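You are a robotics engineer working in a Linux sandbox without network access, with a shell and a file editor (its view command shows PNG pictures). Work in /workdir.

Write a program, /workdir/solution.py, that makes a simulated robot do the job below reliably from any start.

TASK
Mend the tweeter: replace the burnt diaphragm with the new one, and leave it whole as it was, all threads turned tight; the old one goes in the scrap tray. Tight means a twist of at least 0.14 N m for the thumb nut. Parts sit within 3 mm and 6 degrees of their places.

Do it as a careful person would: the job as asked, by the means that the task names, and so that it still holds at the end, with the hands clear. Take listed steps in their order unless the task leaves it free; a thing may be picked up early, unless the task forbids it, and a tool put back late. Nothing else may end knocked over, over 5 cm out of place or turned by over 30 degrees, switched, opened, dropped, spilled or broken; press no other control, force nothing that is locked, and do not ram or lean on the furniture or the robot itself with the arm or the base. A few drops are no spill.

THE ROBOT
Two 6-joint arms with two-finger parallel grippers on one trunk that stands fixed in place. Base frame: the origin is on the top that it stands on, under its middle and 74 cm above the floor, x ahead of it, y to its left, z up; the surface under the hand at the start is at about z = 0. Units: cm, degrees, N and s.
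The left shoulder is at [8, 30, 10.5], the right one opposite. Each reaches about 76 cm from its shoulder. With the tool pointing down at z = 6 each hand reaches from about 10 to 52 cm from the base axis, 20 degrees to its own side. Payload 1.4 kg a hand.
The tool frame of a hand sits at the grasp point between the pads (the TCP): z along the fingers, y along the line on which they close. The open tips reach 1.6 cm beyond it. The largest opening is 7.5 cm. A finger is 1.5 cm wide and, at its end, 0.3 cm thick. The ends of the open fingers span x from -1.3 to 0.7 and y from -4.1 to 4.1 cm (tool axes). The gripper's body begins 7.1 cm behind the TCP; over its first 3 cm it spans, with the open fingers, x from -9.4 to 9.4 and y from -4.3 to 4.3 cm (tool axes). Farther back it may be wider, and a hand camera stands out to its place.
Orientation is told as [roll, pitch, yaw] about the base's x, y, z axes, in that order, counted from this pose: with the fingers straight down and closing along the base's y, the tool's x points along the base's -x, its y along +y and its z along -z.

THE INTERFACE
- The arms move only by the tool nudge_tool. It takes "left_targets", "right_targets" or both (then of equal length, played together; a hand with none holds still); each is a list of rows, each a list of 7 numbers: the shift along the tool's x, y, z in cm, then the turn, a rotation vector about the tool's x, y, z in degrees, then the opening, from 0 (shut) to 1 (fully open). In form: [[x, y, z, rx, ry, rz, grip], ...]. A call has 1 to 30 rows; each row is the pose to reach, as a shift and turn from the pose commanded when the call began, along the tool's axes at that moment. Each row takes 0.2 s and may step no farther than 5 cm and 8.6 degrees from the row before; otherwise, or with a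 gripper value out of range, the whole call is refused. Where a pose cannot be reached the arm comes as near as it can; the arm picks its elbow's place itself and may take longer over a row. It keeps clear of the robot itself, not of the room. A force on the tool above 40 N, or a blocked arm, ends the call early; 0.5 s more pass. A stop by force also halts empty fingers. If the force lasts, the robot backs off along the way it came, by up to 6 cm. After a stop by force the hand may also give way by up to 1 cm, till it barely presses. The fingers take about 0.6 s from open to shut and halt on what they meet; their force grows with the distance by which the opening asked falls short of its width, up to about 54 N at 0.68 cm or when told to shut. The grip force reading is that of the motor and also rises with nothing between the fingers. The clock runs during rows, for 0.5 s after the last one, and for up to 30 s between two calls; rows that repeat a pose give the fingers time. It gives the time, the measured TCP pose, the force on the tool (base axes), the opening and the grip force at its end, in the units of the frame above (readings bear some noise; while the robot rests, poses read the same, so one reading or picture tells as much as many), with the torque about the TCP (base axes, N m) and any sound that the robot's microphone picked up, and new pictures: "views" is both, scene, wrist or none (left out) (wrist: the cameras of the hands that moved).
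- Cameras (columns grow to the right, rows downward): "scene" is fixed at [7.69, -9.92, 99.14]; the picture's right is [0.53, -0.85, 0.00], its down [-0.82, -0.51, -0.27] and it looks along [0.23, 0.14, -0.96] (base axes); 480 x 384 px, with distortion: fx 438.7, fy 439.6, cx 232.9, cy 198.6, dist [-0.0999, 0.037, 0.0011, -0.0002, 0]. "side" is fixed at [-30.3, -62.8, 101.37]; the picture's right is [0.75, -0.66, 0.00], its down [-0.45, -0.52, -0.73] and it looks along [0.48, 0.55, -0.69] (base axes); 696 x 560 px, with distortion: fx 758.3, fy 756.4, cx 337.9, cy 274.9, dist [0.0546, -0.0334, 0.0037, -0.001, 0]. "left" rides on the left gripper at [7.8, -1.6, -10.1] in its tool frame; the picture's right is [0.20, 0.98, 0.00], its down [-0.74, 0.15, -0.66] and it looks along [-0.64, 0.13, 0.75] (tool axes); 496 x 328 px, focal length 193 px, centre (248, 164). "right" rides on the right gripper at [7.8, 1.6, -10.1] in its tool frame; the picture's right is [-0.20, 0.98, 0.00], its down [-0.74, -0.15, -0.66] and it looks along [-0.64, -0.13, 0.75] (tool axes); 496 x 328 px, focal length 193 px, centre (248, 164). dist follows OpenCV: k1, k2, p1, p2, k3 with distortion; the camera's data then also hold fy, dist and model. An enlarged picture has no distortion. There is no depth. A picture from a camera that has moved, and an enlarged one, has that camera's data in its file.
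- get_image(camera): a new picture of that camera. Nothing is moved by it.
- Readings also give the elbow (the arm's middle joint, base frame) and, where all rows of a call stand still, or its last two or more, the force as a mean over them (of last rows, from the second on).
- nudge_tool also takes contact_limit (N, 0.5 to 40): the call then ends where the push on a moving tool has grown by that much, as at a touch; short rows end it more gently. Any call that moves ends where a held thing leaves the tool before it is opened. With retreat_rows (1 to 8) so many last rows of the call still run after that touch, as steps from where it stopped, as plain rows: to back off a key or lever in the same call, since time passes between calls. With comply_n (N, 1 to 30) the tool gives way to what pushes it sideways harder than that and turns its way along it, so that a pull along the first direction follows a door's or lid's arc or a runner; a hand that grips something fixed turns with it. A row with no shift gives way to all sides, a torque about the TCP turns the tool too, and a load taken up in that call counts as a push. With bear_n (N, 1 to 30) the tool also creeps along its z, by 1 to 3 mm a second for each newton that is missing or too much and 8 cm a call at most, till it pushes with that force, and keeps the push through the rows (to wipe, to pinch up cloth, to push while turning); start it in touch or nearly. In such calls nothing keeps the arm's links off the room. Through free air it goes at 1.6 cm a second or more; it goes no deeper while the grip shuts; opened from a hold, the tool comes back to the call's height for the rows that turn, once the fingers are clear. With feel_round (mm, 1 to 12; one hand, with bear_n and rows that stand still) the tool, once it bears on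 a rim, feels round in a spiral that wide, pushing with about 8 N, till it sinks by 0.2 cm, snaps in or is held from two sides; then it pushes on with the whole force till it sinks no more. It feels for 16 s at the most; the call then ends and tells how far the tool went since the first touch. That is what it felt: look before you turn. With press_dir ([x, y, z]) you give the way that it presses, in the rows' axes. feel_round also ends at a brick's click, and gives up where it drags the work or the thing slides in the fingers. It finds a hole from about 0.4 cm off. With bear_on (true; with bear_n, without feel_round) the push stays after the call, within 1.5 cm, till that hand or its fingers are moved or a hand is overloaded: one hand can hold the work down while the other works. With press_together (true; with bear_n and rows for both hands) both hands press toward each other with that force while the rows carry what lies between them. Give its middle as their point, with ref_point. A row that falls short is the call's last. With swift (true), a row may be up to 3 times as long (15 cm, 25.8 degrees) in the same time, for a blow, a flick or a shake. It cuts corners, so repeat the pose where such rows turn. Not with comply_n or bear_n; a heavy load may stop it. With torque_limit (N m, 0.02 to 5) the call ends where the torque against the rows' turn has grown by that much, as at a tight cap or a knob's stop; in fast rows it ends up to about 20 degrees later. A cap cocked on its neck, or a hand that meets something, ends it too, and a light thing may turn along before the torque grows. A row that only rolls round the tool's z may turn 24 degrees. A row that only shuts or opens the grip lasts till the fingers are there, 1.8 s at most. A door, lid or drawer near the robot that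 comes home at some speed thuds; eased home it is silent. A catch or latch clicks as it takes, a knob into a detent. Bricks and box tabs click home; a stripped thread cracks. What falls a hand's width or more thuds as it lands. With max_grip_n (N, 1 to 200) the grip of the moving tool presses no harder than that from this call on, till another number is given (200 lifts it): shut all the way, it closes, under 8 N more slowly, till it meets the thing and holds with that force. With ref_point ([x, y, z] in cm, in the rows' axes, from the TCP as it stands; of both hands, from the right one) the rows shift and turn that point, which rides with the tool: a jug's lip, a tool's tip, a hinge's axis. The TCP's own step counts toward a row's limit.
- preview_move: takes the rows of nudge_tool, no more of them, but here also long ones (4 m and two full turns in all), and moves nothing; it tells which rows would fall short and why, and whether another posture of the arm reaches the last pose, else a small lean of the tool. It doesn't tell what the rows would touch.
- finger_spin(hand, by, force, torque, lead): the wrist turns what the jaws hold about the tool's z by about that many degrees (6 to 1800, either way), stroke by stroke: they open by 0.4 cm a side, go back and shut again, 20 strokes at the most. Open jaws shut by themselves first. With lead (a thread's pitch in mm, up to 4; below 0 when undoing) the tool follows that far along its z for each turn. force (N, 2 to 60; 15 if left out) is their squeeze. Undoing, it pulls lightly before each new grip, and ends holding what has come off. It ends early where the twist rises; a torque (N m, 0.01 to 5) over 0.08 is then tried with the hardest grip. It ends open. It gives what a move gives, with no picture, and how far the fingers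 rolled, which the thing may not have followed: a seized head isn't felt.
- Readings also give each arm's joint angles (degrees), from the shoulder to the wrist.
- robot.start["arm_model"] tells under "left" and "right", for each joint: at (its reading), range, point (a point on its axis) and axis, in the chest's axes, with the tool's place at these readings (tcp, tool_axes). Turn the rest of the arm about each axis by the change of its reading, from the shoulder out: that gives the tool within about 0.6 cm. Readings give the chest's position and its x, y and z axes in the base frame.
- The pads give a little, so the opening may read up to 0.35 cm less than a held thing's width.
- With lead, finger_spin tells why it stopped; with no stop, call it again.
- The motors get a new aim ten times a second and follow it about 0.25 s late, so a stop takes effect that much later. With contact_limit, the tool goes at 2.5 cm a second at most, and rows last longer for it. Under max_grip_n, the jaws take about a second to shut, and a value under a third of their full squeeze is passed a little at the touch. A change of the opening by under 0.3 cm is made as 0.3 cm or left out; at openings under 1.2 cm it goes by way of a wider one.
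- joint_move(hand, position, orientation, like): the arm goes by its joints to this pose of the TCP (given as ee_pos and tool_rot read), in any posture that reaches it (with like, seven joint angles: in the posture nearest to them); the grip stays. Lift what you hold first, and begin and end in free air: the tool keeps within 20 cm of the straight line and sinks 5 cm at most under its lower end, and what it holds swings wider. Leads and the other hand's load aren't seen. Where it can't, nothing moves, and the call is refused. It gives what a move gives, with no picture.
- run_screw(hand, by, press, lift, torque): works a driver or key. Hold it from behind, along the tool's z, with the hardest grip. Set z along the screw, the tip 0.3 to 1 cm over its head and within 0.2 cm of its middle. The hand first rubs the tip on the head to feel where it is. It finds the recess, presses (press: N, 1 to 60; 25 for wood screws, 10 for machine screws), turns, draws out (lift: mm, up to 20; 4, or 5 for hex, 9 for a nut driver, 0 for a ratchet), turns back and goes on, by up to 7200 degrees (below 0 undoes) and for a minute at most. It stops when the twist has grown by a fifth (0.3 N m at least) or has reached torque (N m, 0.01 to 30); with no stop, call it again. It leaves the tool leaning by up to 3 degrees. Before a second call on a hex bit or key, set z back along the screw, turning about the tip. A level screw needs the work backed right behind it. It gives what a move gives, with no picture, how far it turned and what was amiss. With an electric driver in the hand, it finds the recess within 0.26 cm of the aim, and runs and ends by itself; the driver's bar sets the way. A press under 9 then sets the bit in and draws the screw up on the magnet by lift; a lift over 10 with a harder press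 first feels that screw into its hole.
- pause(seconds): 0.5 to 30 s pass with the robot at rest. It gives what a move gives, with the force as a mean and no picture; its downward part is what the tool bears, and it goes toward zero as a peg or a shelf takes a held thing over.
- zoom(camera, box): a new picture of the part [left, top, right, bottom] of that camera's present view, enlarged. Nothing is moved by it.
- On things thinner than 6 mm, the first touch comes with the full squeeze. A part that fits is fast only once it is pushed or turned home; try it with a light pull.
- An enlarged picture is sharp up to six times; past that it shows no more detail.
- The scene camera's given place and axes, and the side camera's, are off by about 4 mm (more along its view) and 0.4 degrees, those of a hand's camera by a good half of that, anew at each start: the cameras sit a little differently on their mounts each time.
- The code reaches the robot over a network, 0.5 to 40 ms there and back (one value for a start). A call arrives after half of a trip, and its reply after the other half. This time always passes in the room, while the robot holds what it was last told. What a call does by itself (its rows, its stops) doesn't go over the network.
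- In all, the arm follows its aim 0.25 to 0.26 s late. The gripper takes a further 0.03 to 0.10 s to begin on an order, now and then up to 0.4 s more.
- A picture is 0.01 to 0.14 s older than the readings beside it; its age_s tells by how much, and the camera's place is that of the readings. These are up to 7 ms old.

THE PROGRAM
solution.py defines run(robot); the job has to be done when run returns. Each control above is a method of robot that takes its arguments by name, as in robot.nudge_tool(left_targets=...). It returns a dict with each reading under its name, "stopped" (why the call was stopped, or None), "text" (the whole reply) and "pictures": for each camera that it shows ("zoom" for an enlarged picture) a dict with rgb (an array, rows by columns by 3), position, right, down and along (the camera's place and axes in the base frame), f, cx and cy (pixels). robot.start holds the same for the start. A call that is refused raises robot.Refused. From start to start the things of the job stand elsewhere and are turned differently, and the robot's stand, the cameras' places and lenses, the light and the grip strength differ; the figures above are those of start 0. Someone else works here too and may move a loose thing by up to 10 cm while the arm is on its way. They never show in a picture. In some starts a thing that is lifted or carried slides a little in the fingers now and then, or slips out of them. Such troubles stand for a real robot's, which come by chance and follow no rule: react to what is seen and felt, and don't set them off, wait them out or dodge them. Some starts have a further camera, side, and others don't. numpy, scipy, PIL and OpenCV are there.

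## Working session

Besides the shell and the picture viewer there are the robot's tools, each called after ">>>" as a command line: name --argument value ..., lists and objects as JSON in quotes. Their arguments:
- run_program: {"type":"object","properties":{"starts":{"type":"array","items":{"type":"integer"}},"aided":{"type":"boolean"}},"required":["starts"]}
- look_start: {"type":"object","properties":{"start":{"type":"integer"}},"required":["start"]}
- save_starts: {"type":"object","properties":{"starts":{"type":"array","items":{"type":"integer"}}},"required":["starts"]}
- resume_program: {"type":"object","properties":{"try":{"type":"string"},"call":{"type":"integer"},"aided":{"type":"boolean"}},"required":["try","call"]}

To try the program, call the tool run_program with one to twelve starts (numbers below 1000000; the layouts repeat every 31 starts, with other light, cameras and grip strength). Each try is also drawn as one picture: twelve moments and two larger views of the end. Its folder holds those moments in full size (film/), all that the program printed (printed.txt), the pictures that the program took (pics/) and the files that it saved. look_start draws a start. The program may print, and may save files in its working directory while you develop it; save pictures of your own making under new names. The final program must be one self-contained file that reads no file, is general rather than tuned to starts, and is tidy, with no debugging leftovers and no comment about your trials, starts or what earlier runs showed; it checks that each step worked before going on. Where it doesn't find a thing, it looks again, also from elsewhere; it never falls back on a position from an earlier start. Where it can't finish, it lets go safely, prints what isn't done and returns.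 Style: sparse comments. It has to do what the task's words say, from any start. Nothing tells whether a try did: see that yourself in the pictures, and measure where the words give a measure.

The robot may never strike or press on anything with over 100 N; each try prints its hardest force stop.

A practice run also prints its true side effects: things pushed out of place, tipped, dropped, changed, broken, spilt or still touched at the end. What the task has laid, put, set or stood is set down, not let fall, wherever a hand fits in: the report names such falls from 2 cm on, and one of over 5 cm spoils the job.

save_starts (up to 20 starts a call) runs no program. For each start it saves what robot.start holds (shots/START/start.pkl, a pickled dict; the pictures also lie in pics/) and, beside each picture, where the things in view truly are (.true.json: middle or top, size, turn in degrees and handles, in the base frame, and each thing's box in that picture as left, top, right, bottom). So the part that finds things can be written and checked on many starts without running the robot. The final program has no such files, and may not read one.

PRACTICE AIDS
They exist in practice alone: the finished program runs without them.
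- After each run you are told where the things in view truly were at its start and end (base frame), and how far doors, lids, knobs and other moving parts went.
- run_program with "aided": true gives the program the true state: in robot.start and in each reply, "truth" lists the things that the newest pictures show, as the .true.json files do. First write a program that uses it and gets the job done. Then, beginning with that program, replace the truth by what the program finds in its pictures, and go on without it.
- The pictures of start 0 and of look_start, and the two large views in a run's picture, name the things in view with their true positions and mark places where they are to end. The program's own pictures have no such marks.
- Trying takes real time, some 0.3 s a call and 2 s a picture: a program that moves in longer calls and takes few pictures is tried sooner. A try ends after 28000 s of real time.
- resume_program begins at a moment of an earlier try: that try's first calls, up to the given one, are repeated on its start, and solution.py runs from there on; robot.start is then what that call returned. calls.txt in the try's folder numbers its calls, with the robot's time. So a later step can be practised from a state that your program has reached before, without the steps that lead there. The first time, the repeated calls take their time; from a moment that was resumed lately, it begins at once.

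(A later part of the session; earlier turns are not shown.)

View /workdir/runs/050_start432/film.png

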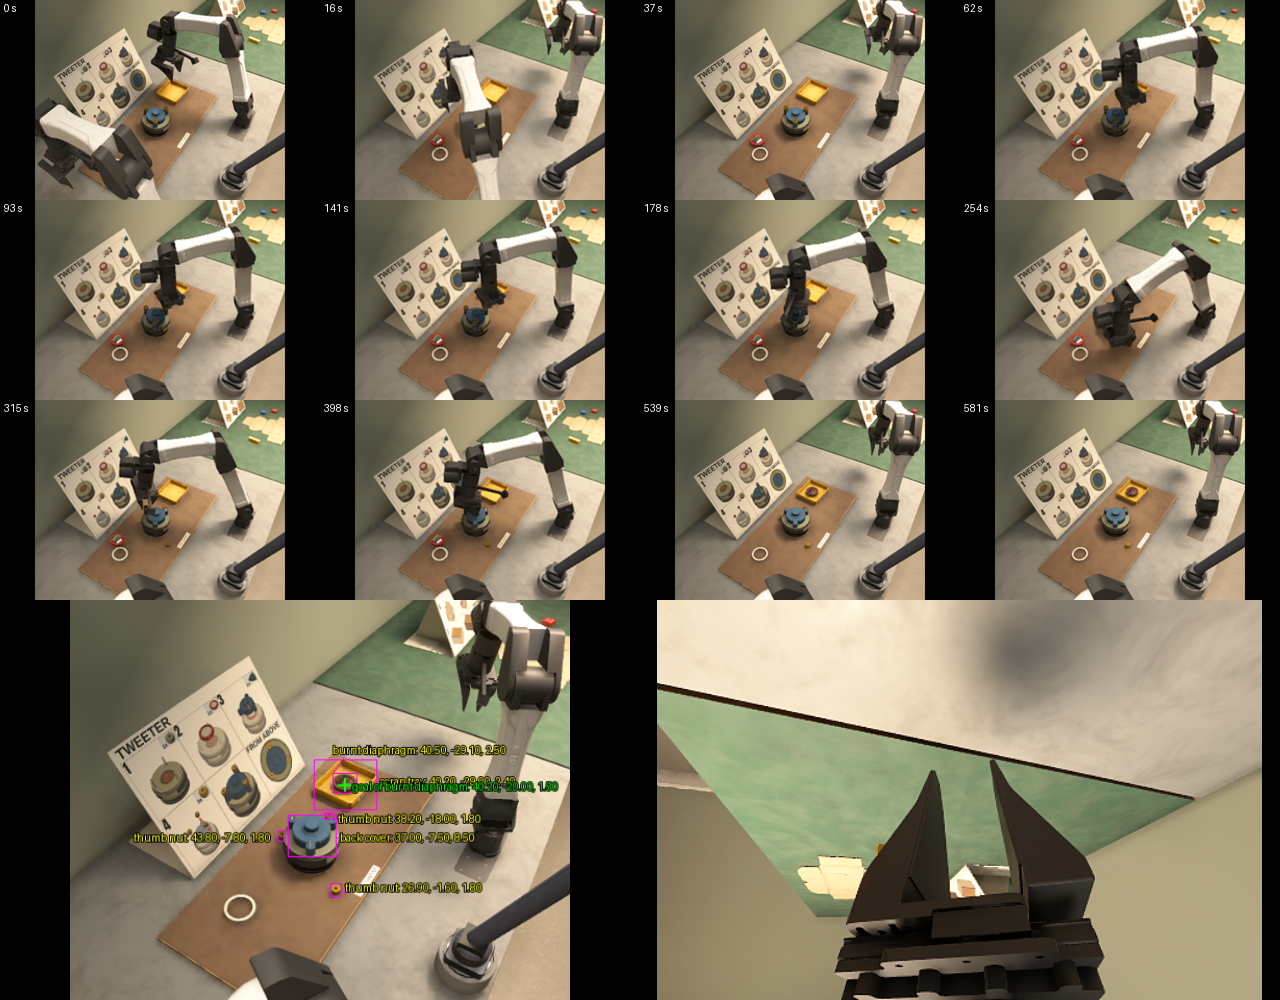

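```bash
cd /workdir && cat src/a_geo.py src/c_arm.py; tail -12 runs/050_start432/calls.txt | cut -c1-200
```

```text
"""Replace the burnt diaphragm of a horn tweeter. Units: cm, degrees, N."""
from itertools import product

import cv2
import numpy as np


class Trouble(Exception):
    """A step that cannot be completed."""


# ---------------------------------------------------------------- poses

def turn(vec):
    return cv2.Rodrigues(np.radians(np.asarray(vec, float)))[0]


def angles(R):
    axis = np.array([R[2, 1] - R[1, 2], R[0, 2] - R[2, 0], R[1, 0] - R[0, 1]]) / 2
    sin, cos = np.linalg.norm(axis), (np.trace(R) - 1) / 2
    if sin < 1e-6 and cos < 0:
        return np.degrees(cv2.Rodrigues(R)[0].ravel())
    return np.degrees(axis * np.arctan2(sin, cos) / max(sin, 1e-12))


def pose(p=(0, 0, 0), R=None):
    T = np.eye(4)
    T[:3, 3] = p
    if R is not None:
        T[:3, :3] = R
    return T


def inv(T):
    return pose(-T[:3, :3].T @ T[:3, 3], T[:3, :3].T)


def apply(T, points):
    return np.asarray(points, float) @ T[:3, :3].T + T[:3, 3]


def between(A, B):
    """Shift and turn from pose A to pose B, in the outer frame's axes."""
    return np.r_[B[:3, 3] - A[:3, 3], angles(B[:3, :3] @ A[:3, :3].T)]


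def moved(T, step):
    step = np.asarray(step, float)
    return pose(T[:3, 3] + step[:3], turn(step[3:]) @ T[:3, :3] if len(step) > 3 else T[:3, :3])


def raised(T, rise):
    return moved(T, [0, 0, rise])


def upright(p, yaw=0.0):
    return pose(p, turn([0, 0, yaw]))


def downward(yaw, lean=0.0):
    """Tool axes with the fingers down, leant forward about the closing line."""
    return turn([0, 0, yaw]) @ turn([0, -lean, 0]) @ np.diag([-1.0, 1, -1])


def yaw_of(T):
    return np.degrees(np.arctan2(-T[0, 1], T[1, 1]))


def heading_of(T):
    return np.degrees(np.arctan2(T[1, 0] - T[0, 1], T[0, 0] + T[1, 1]))


def tilt_of(T):
    return np.degrees(np.arccos(np.clip(T[2, 2], -1, 1)))


def wrap(angle, period=360.0):
    return (angle + period / 2) % period - period / 2


def length(v):
    return float(np.linalg.norm(v))


class Chain:
    """The joints of one arm."""

    USED = [0, 1, 3, 4, 5, 6]

    def __init__(self, start, side):
        model = start['arm_model'][side]
        chest = pose(start['chest position'], np.array(start['chest axes']).T)
        self.home = np.array(model['at'])[self.USED]
        self.limits = np.array(model['range'])[self.USED]
        self.points = apply(chest, model['point'])[self.USED]
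        axes = np.array(model['axis'])[self.USED] @ chest[:3, :3].T
        self.axes = axes / np.linalg.norm(axes, axis=1, keepdims=True)
        self.tool = chest @ pose(model['tcp'], turn(angles(np.array(model['tool_axes']).T)))
        self.foot = self.points[0, :2]

    def links(self, q):
        """Tool pose, and the axis and a point of each joint."""
        T, axes, points = np.eye(4), [], []
        for axis, point, angle in zip(self.axes, self.points, q - self.home):
            axes.append(T[:3, :3] @ axis)
            points.append(apply(T, point))
            R = turn(axis * angle)
            T = T @ pose(point - R @ point, R)
        return T @ self.tool, np.array(axes), np.array(points)

    def forward(self, q):
        """Tool pose, and its change for each degree of each joint."""
        T, axes, points = self.links(q)
        return T, np.c_[np.radians(np.cross(axes, T[:3, 3] - points)), axes].T

    def solve(self, T):
        q = self.home.copy()
        dx, dy = T[:2, 3] - self.foot
        bearing = np.degrees(np.arctan2(dy, dx))
        q[0] = bearing * np.sign(self.axes[0, 2])
        q[5] = wrap(yaw_of(T) - bearing) * np.sign(self.axes[5, 2])
        for _ in range(25):
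            now, J = self.forward(q)
            miss = between(now, T)
            if length(miss) < 0.01:
                return q
            step = np.linalg.solve(J.T @ J + 1e-4 * np.eye(6), J.T @ miss)
            q = q + step * min(1, 20 / np.abs(step).max())
        return None

    def slack(self, q):
        """Degrees left to the nearest joint stop or to a stretched elbow."""
        if q is None:
            return -99.0
        return min((q - self.limits[:, 0]).min(), (self.limits[:, 1] - q).min(), (q[2] - 33) / 2)


# ---------------------------------------------------------------- arms

MOUNTS = {'left': pose([7.83, -1.62, -10.07], turn([-34.345, -27.975, 74.704])),
          'right': pose([7.82, 1.62, -10.07], turn([-29.494, -36.257, 96.824]))}
OPEN = 7.5


class Rig:
    """The robot with its latest readings."""

    def __init__(self, robot):
        self.robot = robot
        self.state = robot.start
        self.lenses = {name: View(picture) for name, picture in robot.start['pictures'].items()}
        self.gains = {name: balance(lens.rgb) for name, lens in self.lenses.items()}

    def call(self, name, **args):
        try:
            self.state = getattr(self.robot, name)(**args)
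        except self.robot.Refused as refusal:
            raise Trouble(f'a move was refused: {refusal}') from refusal
        dev_call(self, name, args)  #DEV
        return self.state

    def picture(self, camera):
        return View(self.robot.get_image(camera=camera)['pictures'][camera], self.gains[camera])

    def enlarge(self, camera, points):
        """An enlarged picture that holds these points of the camera's frame."""
        lens = self.lenses[camera]
        uv = np.clip(lens.pixels(np.asarray(points, float)), 0, lens.size)
        size = lens.size * np.clip(((uv.max(0) - uv.min(0)) / lens.size).max(), 1 / 6, 0.98)
        corner = np.clip((uv.max(0) + uv.min(0) - size) / 2, 0, lens.size - size)
        box = [int(k) for k in (*corner, *(corner + size))]
        return View(self.robot.zoom(camera=camera, box=box)['pictures']['zoom'], self.gains[camera])


class FixedCamera:
    def __init__(self, rig, name, arms):
        self.rig, self.name, self.arms = rig, name, arms

    def look(self, points=None):
        """A picture of these points, the arms marked as hiding what lies behind them."""
        view = (self.rig.picture(self.name) if points is None
                else self.rig.enlarge(self.name, apply(inv(self.rig.lenses[self.name].pose), points)))
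        for arm in self.arms:
            T, _, joints = arm.chain.links(arm.joints)
            balls = [np.r_[around(joint, 6.5, 3.5), around(joint, 3.5, 6.5)] for joint in joints]
            for a, b in zip(balls, [*balls[1:], apply(T, hand_points(OPEN))]):
                view.hide(apply(inv(view.pose), np.r_[a, b]))
        return view


class Arm:
    """One arm. Its poses are true ones: the readings, corrected by what its camera has seen."""

    def __init__(self, rig, side):
        self.rig, self.side = rig, side
        self.chain = Chain(rig.robot.start, side)
        self.mount = MOUNTS[side]
        self.state, self.reading = None, None
        self.bias = (rig.lenses[side].pose @ inv(self.mount))[:3, 3] - self.value('ee_pos')
        self.opening = OPEN
        self.sightings = []
        self.error = np.zeros(9)
        self.rest = np.zeros(6)
        self.calibrated = False
        self.load, self.grip = None, 0.0

    def value(self, name):
        return np.array(self.rig.state[f'{self.side}_{name}'], float)

    @property
    def gap(self):
        return float(self.value('finger_gap'))

    @property
    def joints(self):
        return self.value('joint angles')[Chain.USED]

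    @property
    def read(self):
        if self.state is not self.rig.state:
            roll, pitch, yaw = self.value('tool_rot')
            R = turn([0, 0, yaw]) @ turn([0, pitch, 0]) @ turn([roll, 0, 0]) @ downward(0)
            self.state, self.reading = self.rig.state, pose(self.value('ee_pos') + self.bias, R)
        return self.reading

    def modelled(self, q, error):
        """True minus read pose, from the joints' zero errors and a shift of the arm's foot."""
        miss = between(self.chain.forward(q)[0], self.chain.forward(q + error[:6])[0])
        return miss + np.r_[error[6:], 0, 0, 0]

    def offset(self, q):
        miss = self.modelled(q, self.error)
        if self.sightings:
            apart = (q - self.sightings[-1][0]) / [15, 15, 15, 20, 20, 70]
            miss = miss + self.rest * np.exp(-apart @ apart)
        return miss

    @property
    def pose(self):
        return moved(self.read, self.offset(self.joints))

    @property
    def eye(self):
        return self.pose @ self.mount

    def learn(self, true):
        """Take in a true pose that was seen at the present readings."""
        q, miss = self.joints, between(self.read, true)
        self.sightings = [s for s in self.sightings if np.abs(s[0] - q).max() > 4] + [(q, miss)]
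        weight = 1 / np.array([0.1, 0.1, 0.1, 0.35, 0.35, 0.3])
        for _ in range(2):
            rows = [np.diag(1 / np.array([1.5, 1.2, 1.2, 2.5, 2.5, 3, 0.6, 0.6, 0.4]))]
            sides = [-rows[0] @ self.error]
            for at, seen in self.sightings:
                J = self.chain.forward(at + self.error[:6])[1]
                rows.append(weight[:, None] * np.c_[J, np.eye(6)[:, :3]])
                sides.append(weight * (seen - self.modelled(at, self.error)))
            self.error = self.error + np.linalg.lstsq(np.vstack(rows), np.concatenate(sides), rcond=None)[0]
        self.rest = miss - self.modelled(q, self.error)

    def joints_for(self, T):
        q = self.chain.solve(moved(T, -self.error[6:]))
        return None if q is None else q - self.error[:6]

    def slack(self, T):
        return self.chain.slack(self.joints_for(T))

    def wrist(self, T):
        """Points along the motor that stands out from the wrist."""
        _, axes, points = self.chain.links(self.joints_for(T))
        outward = axes[4] * np.sign(axes[4, :2] @ (points[4, :2] - self.chain.foot))
        return points[4] + np.outer([0, 3, 6], outward)

    def pose_for(self, q):
        return moved(self.chain.forward(q + self.error[:6])[0], self.error[6:])

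    def reading_for(self, T):
        q = self.joints_for(T)
        return moved(T, -self.offset(self.joints if q is None else q))

    def bearing(self, point):
        dx, dy = point[:2] - self.chain.foot
        return np.degrees(np.arctan2(dy, dx))

    def play(self, steps, openings=(), **options):
        """Rows of shift and turn in the base's axes, from where the hand is. Tells what stopped them."""
        R, rows = self.read[:3, :3], []
        for k, step in enumerate(steps):
            self.opening = openings[k] if k < len(openings) else self.opening
            rows.append([*map(float, np.r_[step[:3] @ R, step[3:] @ R]), float(self.opening / OPEN)])
        stopped = self.rig.call('nudge_tool', views='none', **{f'{self.side}_targets': rows}, **options)['stopped']
        if self.load and (stopped or self.gap < self.grip - 0.4):
            self.rig.call('pause', seconds=1.0)
            if self.gap < max(0.6, self.grip - 1.2):
                part, self.load = self.load, None
                part.lose(self.pose @ part.held)
                raise Trouble(f'the {part.name} slipped out of the fingers')
        return stopped

    def follow(self, path, openings=(), **options):
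        """Along these poses, the first of which is taken to be the present one."""
        readings = [self.reading_for(T) for T in path]
        return self.play([between(readings[0], T) for T in readings[1:]], openings, **options)

    def shift(self, step, pace=2.0, **options):
        step = np.r_[step, np.zeros(6 - len(step))]
        rows = int(max(length(step[:3]) / pace, length(step[3:]) / 8)) + 1
        calls = (rows - 1) // 20 + 1
        n = -(-rows // calls)
        return any(self.play([step / calls * k / n for k in range(1, n + 1)], **options) for _ in range(calls))

    def settle(self, goal, within=0.08, turned=0.6, tries=5, pace=2.0):
        """Straight to a pose, corrected until the hand rests there."""
        force = self.value('force')
        for _ in range(tries):
            miss = between(self.pose, goal)
            if length(miss[:3]) < within and length(miss[3:]) < turned:
                return
            stopped = self.shift(miss, pace, contact_limit=18)
            left = length(between(self.pose, goal)[:3])
            pressed = length(self.value('force') - force) > 16
            if left > max(0.6 * length(miss[:3]), within if pressed else 0.45):
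                if not stopped:
                    self.shift(-miss, pace)
                raise Trouble('the hand is blocked')

    def rise(self, height, pace):
        """Straight up, as far as the arm reaches."""
        while height > 0.3 and self.slack(raised(self.pose, height)) < 0:
            height -= 0.3
        self.shift([0, 0, height], pace)

    def press(self, force, rows=3, **options):
        """Straight down until the hand bears with this force."""
        down = [float(k) for k in -self.pose[2, :3]]
        return self.play([np.zeros(6)] * rows, bear_n=force, press_dir=down, **options)

    def fingers(self, opening, **options):
        self.play([np.zeros(6)] * 2, [opening], **options)
        return self.gap

    def look(self, points=None, at_load=False):
        """A picture of these points, the hand and its load marked as hiding what lies behind them."""
        view = (self.rig.picture(self.side) if points is None
                else self.rig.enlarge(self.side, apply(inv(self.eye), points)))
        self.state, self.reading = self.rig.state, view.pose @ inv(MOUNTS[self.side])
        for sign in (-1, 1):
            slices = [[(x, sign * (self.gap / 2 + y), z) for x in (far, near) for y in (0, thick)]
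                      for z, far, near, thick in FINGER_SLICES]
            for a, b in zip(slices, slices[1:]):
                view.hide(apply(inv(self.mount), a + b), 0.12)
        view.hide(apply(inv(self.mount), PALM), 0.12)
        view.pose = self.eye
        if self.load and not at_load:
            view.hide_shape(self.load.shape, self.pose @ self.load.held)
        return view

    def find_fingertips(self):
        """Correct the camera's place on the hand by the outlines of the open fingers."""
        if self.calibrated:
            return True
        to_camera = inv(MOUNTS[self.side])
        points = np.vstack([np.linspace(a, b, n + 2)[1:-1] for a, b, n in FINGER_EDGES]) + [0, self.gap / 2, 0]
        along = np.vstack([np.tile(np.subtract(b, a), (n, 1)) for a, b, n in FINGER_EDGES])
        shifts = np.mgrid[-0.7:0.7:0.03, -0.7:0.7:0.03, -1:1:0.1].reshape(3, 20, -1).T
        fingers, score = [], 0
        for sign in (-1, 1):
            X = apply(to_camera, points * [1, sign, 1])
            view = self.rig.enlarge(self.side, np.r_[X + 0.6, X - 0.6])
            N = view.pixels(X + 0.001 * (along * [1, sign, 1]) @ to_camera[:3, :3].T) - view.pixels(X)
            N = sign * N[:, ::-1] * [-1, 1] / np.linalg.norm(N, axis=1, keepdims=True)
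            bright = np.log(view.image.max(2) + 10)
            slope = np.dstack([cv2.Sobel(bright, cv2.CV_32F, 1, 0), cv2.Sobel(bright, cv2.CV_32F, 0, 1)]) / 8
            blurred = cv2.GaussianBlur(slope, (0, 0), 2)
            for point, normal in zip(X, N):
                score = score + np.clip(sample(blurred, view.pixels(point + shifts)) @ normal, -0.03, 0.03)
            fingers.append((view, X, N, slope))
        shift = shifts.reshape(-1, 3)[score.argmax()]
        for reach in (9, 7, 7):
            steps = np.arange(-reach, reach + 0.1, 0.25)
            rows, misses, found = [], [], []
            for view, X, N, slope in fingers:
                X = X + shift
                rise = (sample(slope, view.pixels(X)[:, None] + steps[:, None] * N[:, None]) * N[:, None]).sum(2)
                rows.append(np.c_[N, -(N * X[:, :2]).sum(1) / X[:, 2]] * view.f[0] / X[:, 2:])
                misses.append(steps[rise.argmax(1)])
                found.append(rise.max(1) > 0.015)
            J, miss, found = np.vstack(rows), np.concatenate(misses), np.concatenate(found)
            step = np.zeros(3)
            for _ in range(5):
                weight = found / ((reach / 4) ** 2 + (miss - J @ step) ** 2)
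                step = np.linalg.solve(J.T @ (weight[:, None] * J) + np.eye(3), J.T @ (weight * miss))
            shift += step
        share = (found & (np.abs(miss) < 3.5)).reshape(2, -1).mean(1).min()
        log('tips', self.side, shift, share)  #DEV
        if share > 0.6 and length(shift) < 1.3:
            self.mount = inv(moved(to_camera, shift))
            self.calibrated = True
        return self.calibrated
325 529.6 s nudge_tool
326 533.1 s nudge_tool
327 533.1 s zoom
328 538.6 s nudge_tool
329 538.7 s get_image
330 538.7 s zoom
331 538.9 s get_image
332 539.0 s zoom
333 544.7 s nudge_tool
334 544.8 s zoom
335 545.4 s zoom
336 580.5 s nudge_tool
```

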